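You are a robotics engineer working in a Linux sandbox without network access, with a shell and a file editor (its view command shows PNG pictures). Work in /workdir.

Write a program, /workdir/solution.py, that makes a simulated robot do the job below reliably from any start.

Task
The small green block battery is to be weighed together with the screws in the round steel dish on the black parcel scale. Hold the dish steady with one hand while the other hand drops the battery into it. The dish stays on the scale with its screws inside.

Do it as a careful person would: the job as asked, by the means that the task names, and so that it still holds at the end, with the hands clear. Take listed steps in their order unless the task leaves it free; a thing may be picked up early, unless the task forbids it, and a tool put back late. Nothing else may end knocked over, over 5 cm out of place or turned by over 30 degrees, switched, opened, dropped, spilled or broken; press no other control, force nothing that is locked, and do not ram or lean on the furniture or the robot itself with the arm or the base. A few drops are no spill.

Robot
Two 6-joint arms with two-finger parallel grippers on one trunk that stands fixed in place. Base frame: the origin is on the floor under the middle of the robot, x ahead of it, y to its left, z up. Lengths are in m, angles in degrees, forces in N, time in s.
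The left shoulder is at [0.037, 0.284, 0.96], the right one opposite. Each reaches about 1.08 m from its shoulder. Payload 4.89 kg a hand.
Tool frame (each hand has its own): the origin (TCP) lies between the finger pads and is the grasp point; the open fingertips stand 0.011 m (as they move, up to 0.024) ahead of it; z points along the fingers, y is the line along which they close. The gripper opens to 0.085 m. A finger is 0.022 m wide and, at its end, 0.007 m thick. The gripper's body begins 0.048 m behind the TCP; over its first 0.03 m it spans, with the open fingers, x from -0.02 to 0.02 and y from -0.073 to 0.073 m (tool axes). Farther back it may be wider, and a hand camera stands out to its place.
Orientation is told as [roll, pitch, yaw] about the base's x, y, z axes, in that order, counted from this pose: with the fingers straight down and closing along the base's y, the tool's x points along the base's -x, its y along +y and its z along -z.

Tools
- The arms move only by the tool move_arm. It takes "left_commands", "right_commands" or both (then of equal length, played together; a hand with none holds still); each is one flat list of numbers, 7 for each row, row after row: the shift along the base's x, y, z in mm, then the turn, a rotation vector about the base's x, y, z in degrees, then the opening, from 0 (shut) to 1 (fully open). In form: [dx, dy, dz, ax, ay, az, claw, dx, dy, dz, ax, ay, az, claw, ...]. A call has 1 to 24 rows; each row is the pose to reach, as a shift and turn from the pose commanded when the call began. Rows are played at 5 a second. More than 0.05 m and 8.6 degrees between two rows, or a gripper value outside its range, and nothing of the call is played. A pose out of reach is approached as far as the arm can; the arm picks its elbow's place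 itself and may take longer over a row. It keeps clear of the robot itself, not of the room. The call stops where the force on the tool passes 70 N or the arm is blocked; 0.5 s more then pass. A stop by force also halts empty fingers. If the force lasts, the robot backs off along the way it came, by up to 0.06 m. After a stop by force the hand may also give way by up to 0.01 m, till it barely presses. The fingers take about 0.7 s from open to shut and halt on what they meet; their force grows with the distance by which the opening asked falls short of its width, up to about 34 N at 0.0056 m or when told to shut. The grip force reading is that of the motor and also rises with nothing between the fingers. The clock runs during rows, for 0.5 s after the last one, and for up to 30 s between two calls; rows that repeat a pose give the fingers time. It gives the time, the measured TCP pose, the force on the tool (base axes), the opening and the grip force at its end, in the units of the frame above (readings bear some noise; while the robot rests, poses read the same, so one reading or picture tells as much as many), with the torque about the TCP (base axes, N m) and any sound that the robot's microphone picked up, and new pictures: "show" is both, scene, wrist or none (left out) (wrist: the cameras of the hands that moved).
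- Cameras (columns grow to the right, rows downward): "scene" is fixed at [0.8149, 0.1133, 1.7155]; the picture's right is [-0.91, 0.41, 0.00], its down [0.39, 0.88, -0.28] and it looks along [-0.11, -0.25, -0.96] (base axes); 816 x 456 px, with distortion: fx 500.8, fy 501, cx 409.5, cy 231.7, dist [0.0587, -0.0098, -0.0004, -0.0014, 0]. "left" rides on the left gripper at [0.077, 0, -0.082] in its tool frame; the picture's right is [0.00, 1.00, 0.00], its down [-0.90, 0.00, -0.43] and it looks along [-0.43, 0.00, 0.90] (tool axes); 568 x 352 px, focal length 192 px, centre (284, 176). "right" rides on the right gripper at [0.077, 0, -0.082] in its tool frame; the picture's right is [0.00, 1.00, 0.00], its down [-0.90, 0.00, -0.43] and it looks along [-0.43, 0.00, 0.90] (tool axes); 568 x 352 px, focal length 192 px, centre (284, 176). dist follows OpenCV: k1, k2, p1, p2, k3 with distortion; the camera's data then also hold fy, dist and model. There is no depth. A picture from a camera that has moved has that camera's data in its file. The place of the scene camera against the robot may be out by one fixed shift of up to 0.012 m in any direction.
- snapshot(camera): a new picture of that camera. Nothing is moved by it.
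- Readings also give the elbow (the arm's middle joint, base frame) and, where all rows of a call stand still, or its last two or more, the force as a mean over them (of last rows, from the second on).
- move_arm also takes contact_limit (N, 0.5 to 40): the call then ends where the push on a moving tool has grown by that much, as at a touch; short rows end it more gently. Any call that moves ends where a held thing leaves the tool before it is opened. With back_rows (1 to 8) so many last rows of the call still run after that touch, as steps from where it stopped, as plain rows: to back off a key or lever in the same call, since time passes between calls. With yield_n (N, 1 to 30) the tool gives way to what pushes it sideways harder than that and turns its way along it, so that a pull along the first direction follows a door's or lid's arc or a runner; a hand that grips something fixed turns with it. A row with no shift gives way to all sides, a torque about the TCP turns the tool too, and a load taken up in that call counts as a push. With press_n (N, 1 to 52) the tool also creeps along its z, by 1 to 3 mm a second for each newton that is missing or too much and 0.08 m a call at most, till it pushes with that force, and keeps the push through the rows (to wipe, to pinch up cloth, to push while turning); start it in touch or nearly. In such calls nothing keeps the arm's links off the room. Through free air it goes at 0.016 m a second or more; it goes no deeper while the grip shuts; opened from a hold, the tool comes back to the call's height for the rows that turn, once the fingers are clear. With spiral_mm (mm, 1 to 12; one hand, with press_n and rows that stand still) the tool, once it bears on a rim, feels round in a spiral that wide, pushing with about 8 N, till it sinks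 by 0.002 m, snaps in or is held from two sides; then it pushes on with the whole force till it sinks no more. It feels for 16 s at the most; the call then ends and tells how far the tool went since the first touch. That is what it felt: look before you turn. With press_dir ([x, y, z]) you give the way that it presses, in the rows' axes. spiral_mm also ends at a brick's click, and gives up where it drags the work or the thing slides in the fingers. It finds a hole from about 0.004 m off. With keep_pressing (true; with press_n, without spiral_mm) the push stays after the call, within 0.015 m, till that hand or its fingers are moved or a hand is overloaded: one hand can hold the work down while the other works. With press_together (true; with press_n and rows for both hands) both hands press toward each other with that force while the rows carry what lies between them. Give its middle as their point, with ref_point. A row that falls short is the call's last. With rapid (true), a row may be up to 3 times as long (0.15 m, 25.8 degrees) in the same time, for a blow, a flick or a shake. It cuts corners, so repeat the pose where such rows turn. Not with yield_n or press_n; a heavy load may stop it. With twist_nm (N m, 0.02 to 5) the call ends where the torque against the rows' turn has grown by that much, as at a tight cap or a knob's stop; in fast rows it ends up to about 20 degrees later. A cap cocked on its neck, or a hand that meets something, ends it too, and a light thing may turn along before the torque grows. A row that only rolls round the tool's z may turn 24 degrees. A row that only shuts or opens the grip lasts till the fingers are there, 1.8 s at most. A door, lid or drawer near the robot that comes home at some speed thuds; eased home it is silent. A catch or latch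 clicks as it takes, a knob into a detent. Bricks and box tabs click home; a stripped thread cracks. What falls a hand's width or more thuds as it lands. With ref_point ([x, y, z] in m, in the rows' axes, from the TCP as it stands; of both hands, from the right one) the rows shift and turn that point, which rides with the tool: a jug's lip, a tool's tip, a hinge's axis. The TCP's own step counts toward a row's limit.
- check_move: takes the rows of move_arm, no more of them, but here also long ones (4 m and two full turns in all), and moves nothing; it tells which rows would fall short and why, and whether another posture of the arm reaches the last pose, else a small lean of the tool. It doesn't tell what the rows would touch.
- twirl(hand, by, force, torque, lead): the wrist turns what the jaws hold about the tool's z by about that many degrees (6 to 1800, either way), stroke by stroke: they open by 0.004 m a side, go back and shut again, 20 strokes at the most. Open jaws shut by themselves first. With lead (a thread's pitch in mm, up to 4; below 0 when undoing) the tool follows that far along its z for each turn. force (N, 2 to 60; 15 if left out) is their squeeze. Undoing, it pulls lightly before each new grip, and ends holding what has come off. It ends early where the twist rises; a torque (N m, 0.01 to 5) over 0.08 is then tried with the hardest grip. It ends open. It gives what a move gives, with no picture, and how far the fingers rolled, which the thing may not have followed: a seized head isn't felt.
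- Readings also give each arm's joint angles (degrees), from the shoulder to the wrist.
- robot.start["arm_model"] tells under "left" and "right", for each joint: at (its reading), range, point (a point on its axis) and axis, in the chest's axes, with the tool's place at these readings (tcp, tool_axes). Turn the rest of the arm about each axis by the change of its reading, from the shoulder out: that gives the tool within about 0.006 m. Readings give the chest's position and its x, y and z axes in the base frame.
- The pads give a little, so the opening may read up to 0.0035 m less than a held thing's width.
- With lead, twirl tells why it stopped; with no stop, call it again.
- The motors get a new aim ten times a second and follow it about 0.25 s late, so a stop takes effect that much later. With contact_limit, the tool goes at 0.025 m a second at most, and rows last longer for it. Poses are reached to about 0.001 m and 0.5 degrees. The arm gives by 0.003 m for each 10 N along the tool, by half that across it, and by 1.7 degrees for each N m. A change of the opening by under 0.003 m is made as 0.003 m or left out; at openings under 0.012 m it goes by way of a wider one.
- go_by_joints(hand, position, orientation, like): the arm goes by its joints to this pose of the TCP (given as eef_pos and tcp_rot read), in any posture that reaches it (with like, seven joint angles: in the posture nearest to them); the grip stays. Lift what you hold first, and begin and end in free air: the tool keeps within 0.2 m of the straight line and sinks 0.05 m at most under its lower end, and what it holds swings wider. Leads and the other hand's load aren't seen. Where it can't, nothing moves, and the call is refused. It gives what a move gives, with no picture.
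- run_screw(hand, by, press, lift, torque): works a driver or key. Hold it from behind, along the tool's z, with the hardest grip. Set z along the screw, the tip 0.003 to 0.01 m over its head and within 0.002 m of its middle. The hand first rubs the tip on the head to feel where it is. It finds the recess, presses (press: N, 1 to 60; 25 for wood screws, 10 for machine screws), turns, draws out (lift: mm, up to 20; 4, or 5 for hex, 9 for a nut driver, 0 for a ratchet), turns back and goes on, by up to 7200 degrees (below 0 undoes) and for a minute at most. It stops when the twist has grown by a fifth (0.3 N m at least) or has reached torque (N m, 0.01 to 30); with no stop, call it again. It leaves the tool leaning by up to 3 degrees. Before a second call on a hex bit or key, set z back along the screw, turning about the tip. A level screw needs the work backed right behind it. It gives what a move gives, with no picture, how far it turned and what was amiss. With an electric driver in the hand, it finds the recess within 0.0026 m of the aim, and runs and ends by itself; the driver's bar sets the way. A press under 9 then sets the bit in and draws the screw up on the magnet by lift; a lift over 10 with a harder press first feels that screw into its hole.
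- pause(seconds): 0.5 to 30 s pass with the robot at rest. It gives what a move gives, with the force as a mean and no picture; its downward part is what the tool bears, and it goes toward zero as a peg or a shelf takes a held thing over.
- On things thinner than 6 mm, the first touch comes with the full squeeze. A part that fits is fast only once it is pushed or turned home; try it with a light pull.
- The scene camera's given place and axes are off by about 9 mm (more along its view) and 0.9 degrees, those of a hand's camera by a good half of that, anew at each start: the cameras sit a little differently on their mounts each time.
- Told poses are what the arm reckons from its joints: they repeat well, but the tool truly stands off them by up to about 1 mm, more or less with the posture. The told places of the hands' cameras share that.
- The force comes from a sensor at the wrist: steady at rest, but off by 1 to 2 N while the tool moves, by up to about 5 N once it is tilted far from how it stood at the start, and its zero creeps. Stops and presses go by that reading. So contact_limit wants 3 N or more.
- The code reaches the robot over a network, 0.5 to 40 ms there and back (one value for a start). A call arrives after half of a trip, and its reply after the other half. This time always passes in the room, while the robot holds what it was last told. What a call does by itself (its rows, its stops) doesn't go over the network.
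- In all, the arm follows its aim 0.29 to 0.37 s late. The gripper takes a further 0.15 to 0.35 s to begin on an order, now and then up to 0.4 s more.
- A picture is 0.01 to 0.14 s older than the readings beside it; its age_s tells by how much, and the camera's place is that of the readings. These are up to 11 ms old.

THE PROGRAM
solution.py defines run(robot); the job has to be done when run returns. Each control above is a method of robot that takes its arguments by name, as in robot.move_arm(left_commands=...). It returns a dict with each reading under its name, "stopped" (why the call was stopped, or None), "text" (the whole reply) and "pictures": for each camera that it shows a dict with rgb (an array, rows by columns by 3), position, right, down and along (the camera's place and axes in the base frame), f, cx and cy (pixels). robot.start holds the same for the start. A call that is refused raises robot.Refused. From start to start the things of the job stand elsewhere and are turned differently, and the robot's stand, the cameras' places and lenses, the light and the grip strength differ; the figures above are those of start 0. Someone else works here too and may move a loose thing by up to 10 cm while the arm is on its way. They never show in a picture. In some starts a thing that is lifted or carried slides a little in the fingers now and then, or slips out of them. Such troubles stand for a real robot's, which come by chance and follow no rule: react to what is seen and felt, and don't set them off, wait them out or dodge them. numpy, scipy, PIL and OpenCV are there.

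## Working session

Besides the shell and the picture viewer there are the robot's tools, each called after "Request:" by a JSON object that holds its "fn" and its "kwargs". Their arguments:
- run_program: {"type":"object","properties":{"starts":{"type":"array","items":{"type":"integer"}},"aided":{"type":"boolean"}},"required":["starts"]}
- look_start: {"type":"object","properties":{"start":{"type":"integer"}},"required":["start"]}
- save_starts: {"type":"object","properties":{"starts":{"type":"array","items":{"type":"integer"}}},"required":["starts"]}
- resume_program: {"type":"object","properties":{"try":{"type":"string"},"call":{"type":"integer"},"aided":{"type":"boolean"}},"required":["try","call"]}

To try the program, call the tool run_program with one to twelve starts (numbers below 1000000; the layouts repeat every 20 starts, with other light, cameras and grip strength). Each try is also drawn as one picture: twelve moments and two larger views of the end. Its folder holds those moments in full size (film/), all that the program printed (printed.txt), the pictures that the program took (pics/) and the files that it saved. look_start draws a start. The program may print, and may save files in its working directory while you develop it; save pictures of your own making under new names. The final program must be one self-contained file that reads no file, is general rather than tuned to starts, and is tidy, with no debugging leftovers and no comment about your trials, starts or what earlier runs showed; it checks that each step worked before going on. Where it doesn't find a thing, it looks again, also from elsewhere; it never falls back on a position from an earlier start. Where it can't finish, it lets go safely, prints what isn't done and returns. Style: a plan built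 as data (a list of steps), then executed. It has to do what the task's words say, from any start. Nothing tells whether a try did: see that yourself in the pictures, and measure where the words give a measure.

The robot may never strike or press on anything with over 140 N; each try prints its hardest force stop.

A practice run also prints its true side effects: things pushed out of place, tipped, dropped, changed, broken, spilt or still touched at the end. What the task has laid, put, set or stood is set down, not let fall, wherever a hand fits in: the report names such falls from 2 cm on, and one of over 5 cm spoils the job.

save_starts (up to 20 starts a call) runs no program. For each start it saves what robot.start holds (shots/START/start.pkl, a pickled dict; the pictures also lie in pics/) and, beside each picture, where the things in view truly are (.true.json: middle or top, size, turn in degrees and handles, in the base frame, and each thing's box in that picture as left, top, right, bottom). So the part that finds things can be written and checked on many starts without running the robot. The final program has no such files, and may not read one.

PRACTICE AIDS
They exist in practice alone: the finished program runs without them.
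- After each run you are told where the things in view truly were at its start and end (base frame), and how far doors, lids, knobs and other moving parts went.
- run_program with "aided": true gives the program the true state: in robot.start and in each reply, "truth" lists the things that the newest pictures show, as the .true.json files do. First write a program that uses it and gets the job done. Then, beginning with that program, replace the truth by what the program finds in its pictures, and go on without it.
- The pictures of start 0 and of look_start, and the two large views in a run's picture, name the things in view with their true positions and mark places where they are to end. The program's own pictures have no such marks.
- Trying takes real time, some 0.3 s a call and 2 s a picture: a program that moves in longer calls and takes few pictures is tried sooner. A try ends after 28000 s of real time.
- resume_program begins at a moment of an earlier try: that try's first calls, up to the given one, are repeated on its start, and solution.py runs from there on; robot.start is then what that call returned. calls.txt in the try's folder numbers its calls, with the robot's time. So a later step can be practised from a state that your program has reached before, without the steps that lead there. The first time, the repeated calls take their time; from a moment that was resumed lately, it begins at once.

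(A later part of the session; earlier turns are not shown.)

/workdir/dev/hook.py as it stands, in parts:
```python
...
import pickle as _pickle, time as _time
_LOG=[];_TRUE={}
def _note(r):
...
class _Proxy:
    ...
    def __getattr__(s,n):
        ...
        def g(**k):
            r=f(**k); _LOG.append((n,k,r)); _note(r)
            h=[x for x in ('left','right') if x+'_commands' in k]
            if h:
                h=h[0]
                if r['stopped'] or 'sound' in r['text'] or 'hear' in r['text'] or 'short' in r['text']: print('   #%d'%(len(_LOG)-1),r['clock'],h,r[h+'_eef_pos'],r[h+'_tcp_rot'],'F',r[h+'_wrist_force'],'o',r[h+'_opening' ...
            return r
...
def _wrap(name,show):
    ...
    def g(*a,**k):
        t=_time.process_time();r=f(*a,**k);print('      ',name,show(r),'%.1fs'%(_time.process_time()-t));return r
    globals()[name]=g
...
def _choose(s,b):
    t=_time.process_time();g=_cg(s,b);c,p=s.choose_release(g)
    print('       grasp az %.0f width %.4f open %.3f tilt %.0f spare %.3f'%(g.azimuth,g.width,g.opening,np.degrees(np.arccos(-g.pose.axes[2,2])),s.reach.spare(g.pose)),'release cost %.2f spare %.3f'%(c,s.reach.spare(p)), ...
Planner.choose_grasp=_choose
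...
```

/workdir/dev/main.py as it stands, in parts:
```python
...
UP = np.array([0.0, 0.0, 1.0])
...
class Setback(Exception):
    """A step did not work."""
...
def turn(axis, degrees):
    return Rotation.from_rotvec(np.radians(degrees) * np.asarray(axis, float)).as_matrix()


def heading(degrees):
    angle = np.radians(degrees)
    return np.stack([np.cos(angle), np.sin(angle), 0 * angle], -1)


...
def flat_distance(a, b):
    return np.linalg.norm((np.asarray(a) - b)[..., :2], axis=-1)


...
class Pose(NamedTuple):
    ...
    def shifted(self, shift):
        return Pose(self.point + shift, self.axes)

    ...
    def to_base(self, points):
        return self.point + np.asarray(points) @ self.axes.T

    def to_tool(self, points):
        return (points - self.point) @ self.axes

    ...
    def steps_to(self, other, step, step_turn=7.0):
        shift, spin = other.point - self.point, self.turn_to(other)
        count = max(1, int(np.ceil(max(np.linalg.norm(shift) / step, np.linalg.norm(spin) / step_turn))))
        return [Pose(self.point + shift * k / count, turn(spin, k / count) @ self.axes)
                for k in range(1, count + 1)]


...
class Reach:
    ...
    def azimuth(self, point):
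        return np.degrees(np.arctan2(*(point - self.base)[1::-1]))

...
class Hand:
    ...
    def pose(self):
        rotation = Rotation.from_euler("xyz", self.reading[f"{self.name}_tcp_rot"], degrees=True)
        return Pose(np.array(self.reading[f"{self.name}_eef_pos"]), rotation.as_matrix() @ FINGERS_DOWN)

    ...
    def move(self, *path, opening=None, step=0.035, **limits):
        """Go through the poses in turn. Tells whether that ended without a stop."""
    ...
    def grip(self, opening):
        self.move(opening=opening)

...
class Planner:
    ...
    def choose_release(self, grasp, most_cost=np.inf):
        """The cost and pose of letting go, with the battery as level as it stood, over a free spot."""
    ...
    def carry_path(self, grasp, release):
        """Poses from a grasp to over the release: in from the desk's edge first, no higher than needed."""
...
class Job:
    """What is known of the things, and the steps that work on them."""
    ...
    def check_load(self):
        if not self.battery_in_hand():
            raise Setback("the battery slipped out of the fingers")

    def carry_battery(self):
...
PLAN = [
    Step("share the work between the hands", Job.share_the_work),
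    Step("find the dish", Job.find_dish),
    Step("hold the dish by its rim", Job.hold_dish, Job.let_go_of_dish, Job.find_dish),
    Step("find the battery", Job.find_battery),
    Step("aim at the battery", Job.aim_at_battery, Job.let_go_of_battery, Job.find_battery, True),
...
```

Request:
{"fn": "run_program", "kwargs": {"starts": [13,14,15,16,17,18,19], "aided": true}}

```text
start 13: the program ran to its end; ended at 54 s after 40 calls; force stops 0; side effects: none; picture: runs/009_start13/film.png
truly, at the start (base frame, m): steel parts dish middle [0.948, 0.15, 0.789], turned -90.0 degrees; block battery middle [0.869, -0.062, 0.774], turned -98.0 degrees
truly, at the end (base frame, m): steel parts dish middle [0.949, 0.151, 0.789], turned -89.0 degrees; block battery middle [0.914, 0.13, 0.806], turned -56.0 degrees; parcel scale tare button middle [0.844, 0.095, 0.769], slid to -0.0 (shut 0.0, open 0.002); case screw middle [0.959, 0.171, 0.786], turned -69.0 degrees; case screw middle [0.931, 0.139, 0.786], turned 11.0 degrees; parcel scale middle [0.93, 0.15, 0.759], turned -90.0 degrees; case screw middle [0.969, 0.133, 0.786], turned 126.0 degrees; hard drive middle [1.142, 0.215, 0.76], turned -89.0 degrees; patch lead middle [1.153, 0.409, 0.753]; cross screwdriver middle [1.085, -0.205, 0.765], turned -86.0 degrees; hard drive middle [1.142, -0.045, 0.76], turned -89.0 degrees; hard drive middle [1.143, 0.084, 0.76], turned -91.0 degrees; right patch plug middle [1.218, 0.31, 0.757], turned -90.0 degrees
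truly, parts that move: parcel scale tare button slides from 0 (shut) to 2 (open) mm: -0 at the start, -0 to -0 on the way, -0 at the end; label print button slides from 0 (shut) to 2 (open) mm: -0 at the start, -0 to -0 on the way, -0 at the end; cable test button slides from 0 (shut) to 2 (open) mm: -0 at the start, -0 to -0 on the way, -0 at the end; cable tester power switch slides from 0 (shut) to 12 (open) mm: 0 at the start, 0 to 0 on the way, 0 at the end; dock clone button slides from 0 (shut) to 2 (open) mm: -0 at the start, -0 to -0 on the way, -0 at the end
       find_screws [[-19.0, -10.0], [8.0, 20.0], [18.0, -17.0]] 0.0s
       fit_battery ([0.8698, -0.0631, 0.7715], 81.3, (0.0255, 0.017, 0.0445), 0.86, 'err', ([0.8, -1.1, -1.0], -98.0, 0)) 0.6s
       grasp az -9 width 0.0255 open 0.051 tilt 35 spare 0.145 release cost 0.95 spare 0.038 [-0.039 -0.024  0.013] 0.7s
       fit_battery ([0.8701, -0.063, 0.771], 84.9, (0.0255, 0.017, 0.0445), 0.96, 'err', ([1.1, -1.0, -1.5], -98.0, 0)) 0.7s
       fit_battery ([0.8694, -0.0629, 0.7714], 85.3, (0.0255, 0.017, 0.0445), 0.96, 'err', ([0.4, -0.9, -1.1], -98.0, 0)) 0.0s
       grasp az -5 width 0.0255 open 0.052 tilt 35 spare 0.149 release cost 0.95 spare 0.038 [-0.039 -0.024  0.013] 0.6s
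       fit_battery ([0.8688, -0.0628, 0.7717], 81.6, (0.0255, 0.017, 0.0445), 0.92, 'err', ([-0.2, -0.8, -0.8], -98.0, 0)) 0.0s
       fit_battery ([0.8685, -0.0624, 0.7718], 81.8, (0.0255, 0.017, 0.0445), 0.93, 'err', ([-0.5, -0.4, -0.7], -98.0, 0)) 0.0s
Done: the battery lies in the dish on the scale.

start 14: the program ran to its end; ended at 54 s after 40 calls; force stops 0; side effects: none; picture: runs/009_start14/film.png
truly, at the start (base frame, m): steel parts dish middle [0.998, 0.05, 0.789], turned -90.0 degrees; block battery middle [0.951, -0.132, 0.774], turned -44.0 degrees
truly, at the end (base frame, m): steel parts dish middle [0.999, 0.049, 0.789], turned -89.0 degrees; block battery middle [0.966, 0.021, 0.806], turned -49.0 degrees; parcel scale tare button middle [0.894, -0.005, 0.769], slid to -0.0 (shut 0.0, open 0.002); case screw middle [0.981, 0.037, 0.786], turned 11.0 degrees; case screw middle [1.009, 0.069, 0.786], turned -69.0 degrees; case screw middle [1.019, 0.031, 0.786], turned 126.0 degrees; parcel scale middle [0.98, 0.05, 0.759], turned -90.0 degrees; hard drive middle [1.192, 0.115, 0.76], turned -89.0 degrees; patch lead middle [1.203, 0.309, 0.753]; hard drive middle [1.192, -0.145, 0.76], turned -89.0 degrees; hard drive middle [1.193, -0.016, 0.76], turned -91.0 degrees; cross screwdriver middle [1.135, -0.305, 0.765], turned -86.0 degrees
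truly, parts that move: parcel scale tare button slides from 0 (shut) to 2 (open) mm: -0 at the start, -0 to -0 on the way, -0 at the end; label print button slides from 0 (shut) to 2 (open) mm: -0 at the start, -0 to -0 on the way, -0 at the end; dock clone button slides from 0 (shut) to 2 (open) mm: -0 at the start, -0 to -0 on the way, -0 at the end; cable test button slides from 0 (shut) to 2 (open) mm: -0 at the start, -0 to -0 on the way, -0 at the end; dock test button slides from 0 (shut) to 2 (open) mm: -0 at the start, -0 to -0 on the way, -0 at the end; dock erase button slides from 0 (shut) to 2 (open) mm: -0 at the start, -0 to -0 on the way, -0 at the end
       find_screws [[-19.0, -12.0], [5.0, 19.0], [20.0, -18.0]] 0.0s
       fit_battery ([0.9522, -0.1308, 0.7699], 135.9, (0.0255, 0.017, 0.0445), 0.91, 'err', ([1.2, 1.2, -2.6], -44.0, 0)) 0.4s
       grasp az 46 width 0.0255 open 0.052 tilt 30 spare 0.090 release cost 1.29 spare 0.027 [-0.035 -0.03   0.014] 0.5s
       fit_battery ([0.9526, -0.1307, 0.7698], -43.0, (0.0255, 0.017, 0.0445), 0.94, 'err', ([1.6, 1.3, -2.7], -44.0, 0)) 0.4s
       fit_battery ([0.953, -0.1306, 0.7699], -44.8, (0.0255, 0.017, 0.0445), 0.95, 'err', ([2.0, 1.4, -2.6], -44.0, 0)) 0.0s
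       grasp az 47 width 0.0255 open 0.051 tilt 30 spare 0.088 release cost 1.29 spare 0.027 [-0.035 -0.03   0.014] 0.4s
       fit_battery ([0.9516, -0.1319, 0.7718], -44.6, (0.0255, 0.017, 0.0445), 0.96, 'err', ([0.6, 0.1, -0.7], -44.0, 0)) 0.0s
       fit_battery ([0.9512, -0.1321, 0.7722], -44.4, (0.0255, 0.017, 0.0445), 0.96, 'err', ([0.2, -0.1, -0.3], -44.0, 0)) 0.0s
Done: the battery lies in the dish on the scale.

start 15: the program ran to its end; ended at 52 s after 40 calls; force stops 0; side effects: none; picture: runs/009_start15/film.png
truly, at the start (base frame, m): steel parts dish middle [0.898, 0.1, 0.789], turned -90.0 degrees; block battery middle [0.87, -0.042, 0.774], turned 66.0 degrees
truly, at the end (base frame, m): steel parts dish middle [0.896, 0.1, 0.789], turned -92.0 degrees; block battery middle [0.888, 0.07, 0.806], turned 32.0 degrees; parcel scale tare button middle [0.794, 0.045, 0.769], slid to -0.0 (shut 0.0, open 0.002); case screw middle [0.878, 0.089, 0.786], turned 9.0 degrees; case screw middle [0.907, 0.12, 0.786], turned -71.0 degrees; case screw middle [0.916, 0.082, 0.786], turned 123.0 degrees; parcel scale middle [0.88, 0.1, 0.759], turned -90.0 degrees; hard drive middle [1.092, 0.165, 0.76], turned -89.0 degrees; hard drive middle [1.092, -0.095, 0.76], turned -89.0 degrees; hard drive middle [1.093, 0.034, 0.76], turned -91.0 degrees; cross screwdriver middle [1.035, -0.255, 0.765], turned -86.0 degrees; patch lead middle [1.103, 0.359, 0.753]; right patch plug middle [1.168, 0.26, 0.757], turned -90.0 degrees
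truly, parts that move: parcel scale tare button slides from 0 (shut) to 2 (open) mm: -0 at the start, -0 to -0 on the way, -0 at the end; label print button slides from 0 (shut) to 2 (open) mm: -0 at the start, -0 to -0 on the way, -0 at the end; cable test button slides from 0 (shut) to 2 (open) mm: -0 at the start, -0 to -0 on the way, -0 at the end; dock clone button slides from 0 (shut) to 2 (open) mm: -0 at the start, -0 to -0 on the way, -0 at the end; cable tester power switch slides from 0 (shut) to 12 (open) mm: 0 at the start, 0 to 0 on the way, 0 at the end
       find_screws [[-20.0, -11.0], [9.0, 20.0], [19.0, -17.0]] 0.0s
       fit_battery ([0.8703, -0.0425, 0.7701], 64.6, (0.0255, 0.017, 0.0445), 0.91, 'err', ([0.3, -0.5, -2.4], 66.0, 0)) 0.5s
       grasp az 65 width 0.0170 open 0.043 tilt 20 spare 0.096 release cost 0.44 spare 0.043 [-0.011 -0.033  0.023] 0.4s
       fit_battery ([0.8693, -0.0426, 0.7722], 66.1, (0.0255, 0.017, 0.0445), 0.94, 'err', ([-0.7, -0.6, -0.3], 66.0, 0)) 0.8s
       fit_battery ([0.8692, -0.0422, 0.7722], 67.9, (0.0255, 0.017, 0.0445), 0.95, 'err', ([-0.8, -0.2, -0.3], 66.0, 0)) 0.0s
       grasp az 66 width 0.0170 open 0.043 tilt 20 spare 0.096 release cost 0.44 spare 0.043 [-0.011 -0.033  0.023] 0.3s
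       fit_battery ([0.8689, -0.0425, 0.7727], 67.5, (0.0255, 0.017, 0.0445), 0.94, 'err', ([-1.1, -0.5, 0.2], 66.0, 0)) 0.0s
       fit_battery ([0.8689, -0.0428, 0.7728], 66.8, (0.0255, 0.017, 0.0445), 0.94, 'err', ([-1.1, -0.8, 0.3], 66.0, 0)) 0.0s
Done: the battery lies in the dish on the scale.

start 16: the program ran to its end; ended at 55 s after 40 calls; force stops 0; side effects: none; picture: runs/009_start16/film.png
truly, at the start (base frame, m): steel parts dish middle [0.948, 0.1, 0.789], turned -90.0 degrees; block battery middle [0.879, -0.229, 0.774], turned -32.0 degrees
truly, at the end (base frame, m): steel parts dish middle [0.951, 0.101, 0.789], turned -88.0 degrees; block battery middle [0.92, 0.107, 0.806], turned 31.0 degrees; parcel scale tare button middle [0.844, 0.045, 0.769], slid to -0.0 (shut 0.0, open 0.002); case screw middle [0.96, 0.122, 0.786], turned -68.0 degrees; parcel scale middle [0.93, 0.1, 0.759], turned -90.0 degrees; case screw middle [0.972, 0.084, 0.786], turned 128.0 degrees; hard drive middle [1.142, 0.165, 0.76], turned -88.0 degrees; patch lead middle [1.152, 0.359, 0.753]; hard drive middle [1.143, 0.034, 0.76], turned -91.0 degrees; hard drive middle [1.142, -0.095, 0.76], turned -89.0 degrees; cross screwdriver middle [1.085, -0.255, 0.765], turned -86.0 degrees; right patch plug middle [1.218, 0.26, 0.757], turned -90.0 degrees
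truly, parts that move: parcel scale tare button slides from 0 (shut) to 2 (open) mm: -0 at the start, -0 to -0 on the way, -0 at the end; label print button slides from 0 (shut) to 2 (open) mm: -0 at the start, -0 to -0 on the way, -0 at the end; cable test button slides from 0 (shut) to 2 (open) mm: -0 at the start, -0 to -0 on the way, -0 at the end; dock clone button slides from 0 (shut) to 2 (open) mm: -0 at the start, -0 to -0 on the way, -0 at the end; dock test button slides from 0 (shut) to 2 (open) mm: -0 at the start, -0 to -0 on the way, -0 at the end; dock erase button slides from 0 (shut) to 2 (open) mm: -0 at the start, -0 to -0 on the way, -0 at the end
       find_screws [[-19.0, -13.0], [9.0, 20.0], [19.0, -17.0]] 0.0s
       fit_battery ([0.8796, -0.2284, 0.7699], 151.2, (0.0255, 0.017, 0.0445), 0.83, 'err', ([0.6, 0.6, -2.6], -32.0, 0)) 0.5s
       grasp az -29 width 0.0170 open 0.043 tilt 30 spare 0.166 release cost 0.64 spare 0.026 [-0.007 -0.034  0.014] 0.4s
       fit_battery ([0.8796, -0.2284, 0.7704], -29.8, (0.0255, 0.017, 0.0445), 0.95, 'err', ([0.6, 0.6, -2.1], -32.0, 0)) 0.7s
       fit_battery ([0.8792, -0.2285, 0.7708], -31.5, (0.0255, 0.017, 0.0445), 0.95, 'err', ([0.2, 0.5, -1.7], -32.0, 0)) 0.0s
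       grasp az -30 width 0.0170 open 0.043 tilt 30 spare 0.165 release cost 0.64 spare 0.026 [-0.007 -0.034  0.014] 0.4s
       fit_battery ([0.8798, -0.2288, 0.7707], -31.4, (0.0255, 0.017, 0.0445), 0.95, 'err', ([0.8, 0.2, -1.8], -32.0, 0)) 0.0s
       fit_battery ([0.8802, -0.2292, 0.7707], -31.7, (0.0255, 0.017, 0.0445), 0.95, 'err', ([1.2, -0.2, -1.8], -32.0, 0)) 0.0s
Done: the battery lies in the dish on the scale.

start 17: the program ran to its end; ended at 51 s after 40 calls; force stops 0; side effects: none; picture: runs/009_start17/film.png
truly, at the start (base frame, m): steel parts dish middle [0.948, 0.15, 0.789], turned -90.0 degrees; block battery middle [0.899, -0.083, 0.774], turned -74.0 degrees; parcel scale tare button middle [0.844, 0.095, 0.769], slid to -0.0 (shut 0.0, open 0.002); parcel scale middle [0.93, 0.15, 0.759], turned -90.0 degrees
truly, at the end (base frame, m): steel parts dish middle [0.946, 0.149, 0.789], turned -92.0 degrees; block battery middle [0.909, 0.128, 0.806], turned -57.0 degrees; parcel scale tare button middle [0.844, 0.095, 0.769], slid to -0.0 (shut 0.0, open 0.002); case screw middle [0.957, 0.169, 0.786], turned -72.0 degrees; case screw middle [0.928, 0.138, 0.786], turned 9.0 degrees; parcel scale middle [0.93, 0.15, 0.759], turned -90.0 degrees; case screw middle [0.965, 0.131, 0.786], turned 123.0 degrees; hard drive middle [1.142, 0.215, 0.76], turned -88.0 degrees; patch lead middle [1.152, 0.409, 0.753]; hard drive middle [1.142, -0.045, 0.76], turned -89.0 degrees; cross screwdriver middle [1.085, -0.205, 0.765], turned -86.0 degrees; hard drive middle [1.143, 0.084, 0.76], turned -91.0 degrees; right patch plug middle [1.218, 0.31, 0.757], turned -90.0 degrees
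truly, parts that move: parcel scale tare button slides from 0 (shut) to 2 (open) mm: -0 at the start, -0 to -0 on the way, -0 at the end; cable test button slides from 0 (shut) to 2 (open) mm: -0 at the start, -0 to -0 on the way, -0 at the end; dock clone button slides from 0 (shut) to 2 (open) mm: -0 at the start, -0 to -0 on the way, -0 at the end; label print button slides from 0 (shut) to 2 (open) mm: -0 at the start, -0 to -0 on the way, -0 at the end; dock test button slides from 0 (shut) to 2 (open) mm: -0 at the start, -0 to -0 on the way, -0 at the end; dock erase button slides from 0 (shut) to 2 (open) mm: -0 at the start, -0 to -0 on the way, -0 at the end
       find_screws [[-19.0, -11.0], [9.0, 20.0], [16.0, -17.0]] 0.0s
       fit_battery ([0.9005, -0.0825, 0.771], 102.8, (0.0255, 0.017, 0.0445), 0.93, 'err', ([1.5, 0.5, -1.5], -74.0, 0)) 0.4s
       grasp az 13 width 0.0255 open 0.052 tilt 30 spare 0.132 release cost 1.05 spare 0.027 [-0.039 -0.024  0.014] 0.5s
       fit_battery ([0.9006, -0.0824, 0.7712], 103.0, (0.0255, 0.017, 0.0445), 0.94, 'err', ([1.6, 0.6, -1.3], -74.0, 0)) 0.5s
       fit_battery ([0.9013, -0.0822, 0.7708], 103.2, (0.0255, 0.017, 0.0445), 0.95, 'err', ([2.3, 0.8, -1.7], -74.0, 0)) 0.0s
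       grasp az 13 width 0.0255 open 0.052 tilt 30 spare 0.132 release cost 1.05 spare 0.027 [-0.039 -0.024  0.014] 0.4s
       fit_battery ([0.9, -0.0824, 0.7723], 104.6, (0.0255, 0.017, 0.0445), 0.96, 'err', ([1.0, 0.6, -0.2], -74.0, 0)) 0.0s
       fit_battery ([0.9002, -0.0823, 0.7726], 105.8, (0.0255, 0.017, 0.0445), 0.96, 'err', ([1.2, 0.7, 0.1], -74.0, 0)) 0.0s
Done: the battery lies in the dish on the scale.

start 18: the program ran to its end; ended at 57 s after 40 calls; force stops 0; side effects: none; picture: runs/009_start18/film.png
truly, at the start (base frame, m): steel parts dish middle [0.948, 0.15, 0.789], turned -90.0 degrees; block battery middle [0.866, -0.231, 0.774], turned 125.0 degrees; parcel scale tare button middle [0.844, 0.095, 0.769], slid to -0.0 (shut 0.0, open 0.002); parcel scale middle [0.93, 0.15, 0.759], turned -90.0 degrees
truly, at the end (base frame, m): steel parts dish middle [0.947, 0.15, 0.789], turned -91.0 degrees; block battery middle [0.912, 0.127, 0.806], turned 124.0 degrees; parcel scale tare button middle [0.844, 0.095, 0.769], slid to -0.0 (shut 0.0, open 0.002); case screw middle [0.958, 0.17, 0.786], turned -71.0 degrees; case screw middle [0.929, 0.138, 0.786], turned 9.0 degrees; parcel scale middle [0.93, 0.15, 0.759], turned -90.0 degrees; case screw middle [0.967, 0.132, 0.786], turned 124.0 degrees; hard drive middle [1.142, 0.215, 0.76], turned -89.0 degrees; patch lead middle [1.153, 0.409, 0.753]; hard drive middle [1.142, -0.045, 0.76], turned -89.0 degrees; cross screwdriver middle [1.085, -0.205, 0.765], turned -86.0 degrees; hard drive middle [1.143, 0.084, 0.76], turned -91.0 degrees; right patch plug middle [1.218, 0.31, 0.757], turned -90.0 degrees
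truly, parts that move: parcel scale tare button slides from 0 (shut) to 2 (open) mm: -0 at the start, -0 to -0 on the way, -0 at the end; label print button slides from 0 (shut) to 2 (open) mm: -0 at the start, -0 to -0 on the way, -0 at the end; dock clone button slides from 0 (shut) to 2 (open) mm: -0 at the start, -0 to -0 on the way, -0 at the end; cable test button slides from 0 (shut) to 2 (open) mm: -0 at the start, -0 to -0 on the way, -0 at the end; dock erase button slides from 0 (shut) to 2 (open) mm: -0 at the start, -0 to -0 on the way, -0 at the end; dock test button slides from 0 (shut) to 2 (open) mm: -0 at the start, -0 to -0 on the way, -0 at the end
       find_screws [[-20.0, -12.0], [8.0, 20.0], [17.0, -15.0]] 0.0s
       fit_battery ([0.8664, -0.2303, 0.7709], 127.7, (0.0255, 0.017, 0.0445), 0.9, 'err', ([0.4, 0.7, -1.6], 125.0, 0)) 0.5s
       grasp az 38 width 0.0255 open 0.051 tilt 30 spare 0.204 release cost 1.39 spare 0.026 [-0.039 -0.026  0.014] 0.8s
       fit_battery ([0.8665, -0.23, 0.7698], 125.8, (0.0255, 0.017, 0.0445), 0.95, 'err', ([0.5, 1.0, -2.7], 125.0, 0)) 0.6s
       fit_battery ([0.8662, -0.2299, 0.77], 126.7, (0.0255, 0.017, 0.0445), 0.95, 'err', ([0.2, 1.1, -2.5], 125.0, 0)) 0.0s
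       grasp az 36 width 0.0255 open 0.052 tilt 30 spare 0.205 release cost 1.39 spare 0.026 [-0.039 -0.026  0.014] 0.6s
       fit_battery ([0.8658, -0.2305, 0.7709], 125.5, (0.0255, 0.017, 0.0445), 0.96, 'err', ([-0.2, 0.5, -1.6], 125.0, 0)) 0.0s
       fit_battery ([0.866, -0.2305, 0.7711], 125.2, (0.0255, 0.017, 0.0445), 0.96, 'err', ([-0.0, 0.5, -1.4], 125.0, 0)) 0.0s
Done: the battery lies in the dish on the scale.

start 19: the program ran to its end; ended at 53 s after 41 calls; force stops 0; side effects: none; picture: runs/009_start19/film.png
truly, at the start (base frame, m): steel parts dish middle [0.898, 0.1, 0.789], turned -90.0 degrees; block battery middle [0.767, -0.176, 0.774], turned 31.0 degrees; parcel scale tare button middle [0.794, 0.045, 0.769], slid to -0.0 (shut 0.0, open 0.002); case screw middle [0.88, 0.088, 0.786], turned 10.0 degrees; parcel scale middle [0.88, 0.1, 0.759], turned -90.0 degrees; case screw middle [0.908, 0.12, 0.786], turned -70.0 degrees
truly, at the end (base frame, m): steel parts dish middle [0.896, 0.1, 0.789], turned -91.0 degrees; block battery middle [0.888, 0.068, 0.806], turned 32.0 degrees; parcel scale tare button middle [0.794, 0.045, 0.769], slid to -0.0 (shut 0.0, open 0.002); case screw middle [0.878, 0.089, 0.786], turned 9.0 degrees; case screw middle [0.907, 0.12, 0.786], turned -71.0 degrees; case screw middle [0.916, 0.082, 0.786], turned 124.0 degrees; parcel scale middle [0.88, 0.1, 0.759], turned -90.0 degrees; hard drive middle [1.092, 0.165, 0.76], turned -88.0 degrees; hard drive middle [1.092, -0.095, 0.76], turned -89.0 degrees; hard drive middle [1.093, 0.034, 0.76], turned -91.0 degrees; cross screwdriver middle [1.035, -0.255, 0.765], turned -86.0 degrees; patch lead middle [1.102,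 0.359, 0.753]; right patch plug middle [1.168, 0.26, 0.757], turned -90.0 degrees
truly, parts that move: parcel scale tare button slides from 0 (shut) to 2 (open) mm: -0 at the start, -0 to -0 on the way, -0 at the end; label print button slides from 0 (shut) to 2 (open) mm: -0 at the start, -0 to -0 on the way, -0 at the end; cable test button slides from 0 (shut) to 2 (open) mm: -0 at the start, -0 to -0 on the way, -0 at the end; dock clone button slides from 0 (shut) to 2 (open) mm: -0 at the start, -0 to -0 on the way, -0 at the end; dock test button slides from 0 (shut) to 2 (open) mm: -0 at the start, -0 to -0 on the way, -0 at the end; dock erase button slides from 0 (shut) to 2 (open) mm: -0 at the start, -0 to -0 on the way, -0 at the end
       find_screws [[-20.0, -12.0], [-6.0, 2.0], [9.0, 19.0], [19.0, -17.0]] 0.0s
       fit_battery ([0.7672, -0.176, 0.7713], 29.8, (0.0255, 0.017, 0.0445), 0.91, 'err', ([0.2, 0.0, -1.2], 31.0, 0)) 0.5s
       grasp az 30 width 0.0170 open 0.043 tilt 20 spare 0.261 release cost 0.49 spare 0.040 [-0.009 -0.032  0.027] 0.5s
       fit_battery ([0.7677, -0.1759, 0.7693], 29.9, (0.0255, 0.017, 0.0445), 0.94, 'err', ([0.7, 0.1, -3.2], 31.0, 0)) 0.6s
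       fit_battery ([0.7667, -0.1766, 0.7703], 29.6, (0.0255, 0.017, 0.0445), 0.94, 'err', ([-0.3, -0.6, -2.2], 31.0, 0)) 0.0s
       grasp az 30 width 0.0170 open 0.043 tilt 20 spare 0.260 release cost 0.57 spare 0.040 [-0.008 -0.031  0.014] 0.4s
       fit_battery ([0.7671, -0.1764, 0.7707], 29.5, (0.0255, 0.017, 0.0445), 0.94, 'err', ([0.1, -0.4, -1.8], 31.0, 0)) 0.0s
       fit_battery ([0.7681, -0.1758, 0.7706], 29.5, (0.0255, 0.017, 0.0445), 0.94, 'err', ([1.1, 0.2, -1.9], 31.0, 0)) 0.0s
Done: the battery lies in the dish on the scale.
```

```bash
cd /workdir/dev; python - <<'EOF'
h=open('hook.py').read()
h=h.replace("_LOG=[];_TRUE={}","_LOG=[];_TRUE={};_NOTES=open('notes.txt','w')\ndef _p(*a): print('#%d'%(len(_LOG)-1),*a,file=_NOTES,flush=True)\n_print=print\ndef print(*a): _print(*a);_p(*a)")
h=h.replace("r['text']: print(","r['text']: _p(").replace("r=f(*a,**k);print(","r=f(*a,**k);_p(").replace("    print('       grasp az","    _p('       grasp az")
open('hook.py','w').write(h)
open('drop.py','w').write('''

# ---- development only: let the battery fall beside the rim once, to exercise the recovery
_dropped=[]
def _carry(job):
    if _dropped: return Job.carry_battery(job)
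    _dropped.append(1)
    rng=np.random.default_rng(int(job.robot.start['pictures']['scene']['rgb'].sum())%100000+_SEED)
    hand=job.picker; rel=job.planner.choose_release(job.grasp)[1]; path=job.planner.carry_path(job.grasp,rel)
    off=job.grasp.pose.to_tool(job.grasp.battery.centre); r=rng.uniform(.078,.115)
    fine=[q for a,b in zip(path,path[1:]) for q in a.steps_to(b,.003)]
    stop=[p for p in fine if flat_distance(p.to_base(off),job.rim)<r][0]
    k=[i for i,p in enumerate(path) if flat_distance(p.to_base(off),job.rim)<r][0]
    stop=Pose(stop.point+.008*UP,turn(stop.axes[:,1],rng.uniform(-12,12))@turn(heading(hand.reach.azimuth(stop.point)),rng.uniform(-14,14))@stop.axes)
    if not hand.move(*path[:k],stop): return job.check_load()
    hand.grip(0.06); hand.move(hand.pose.shifted(.02*UP)); hand.grip(0)
    raise Setback('test drop at r=%.3f'%r)
PLAN[:]=[s._replace(do=_carry) if s.do is Job.carry_battery else s for s in PLAN]
''')
EOF
(cat main.py hook.py drop.py; echo "_SEED=1") > ../solution.py
```

```text
(no output)
```

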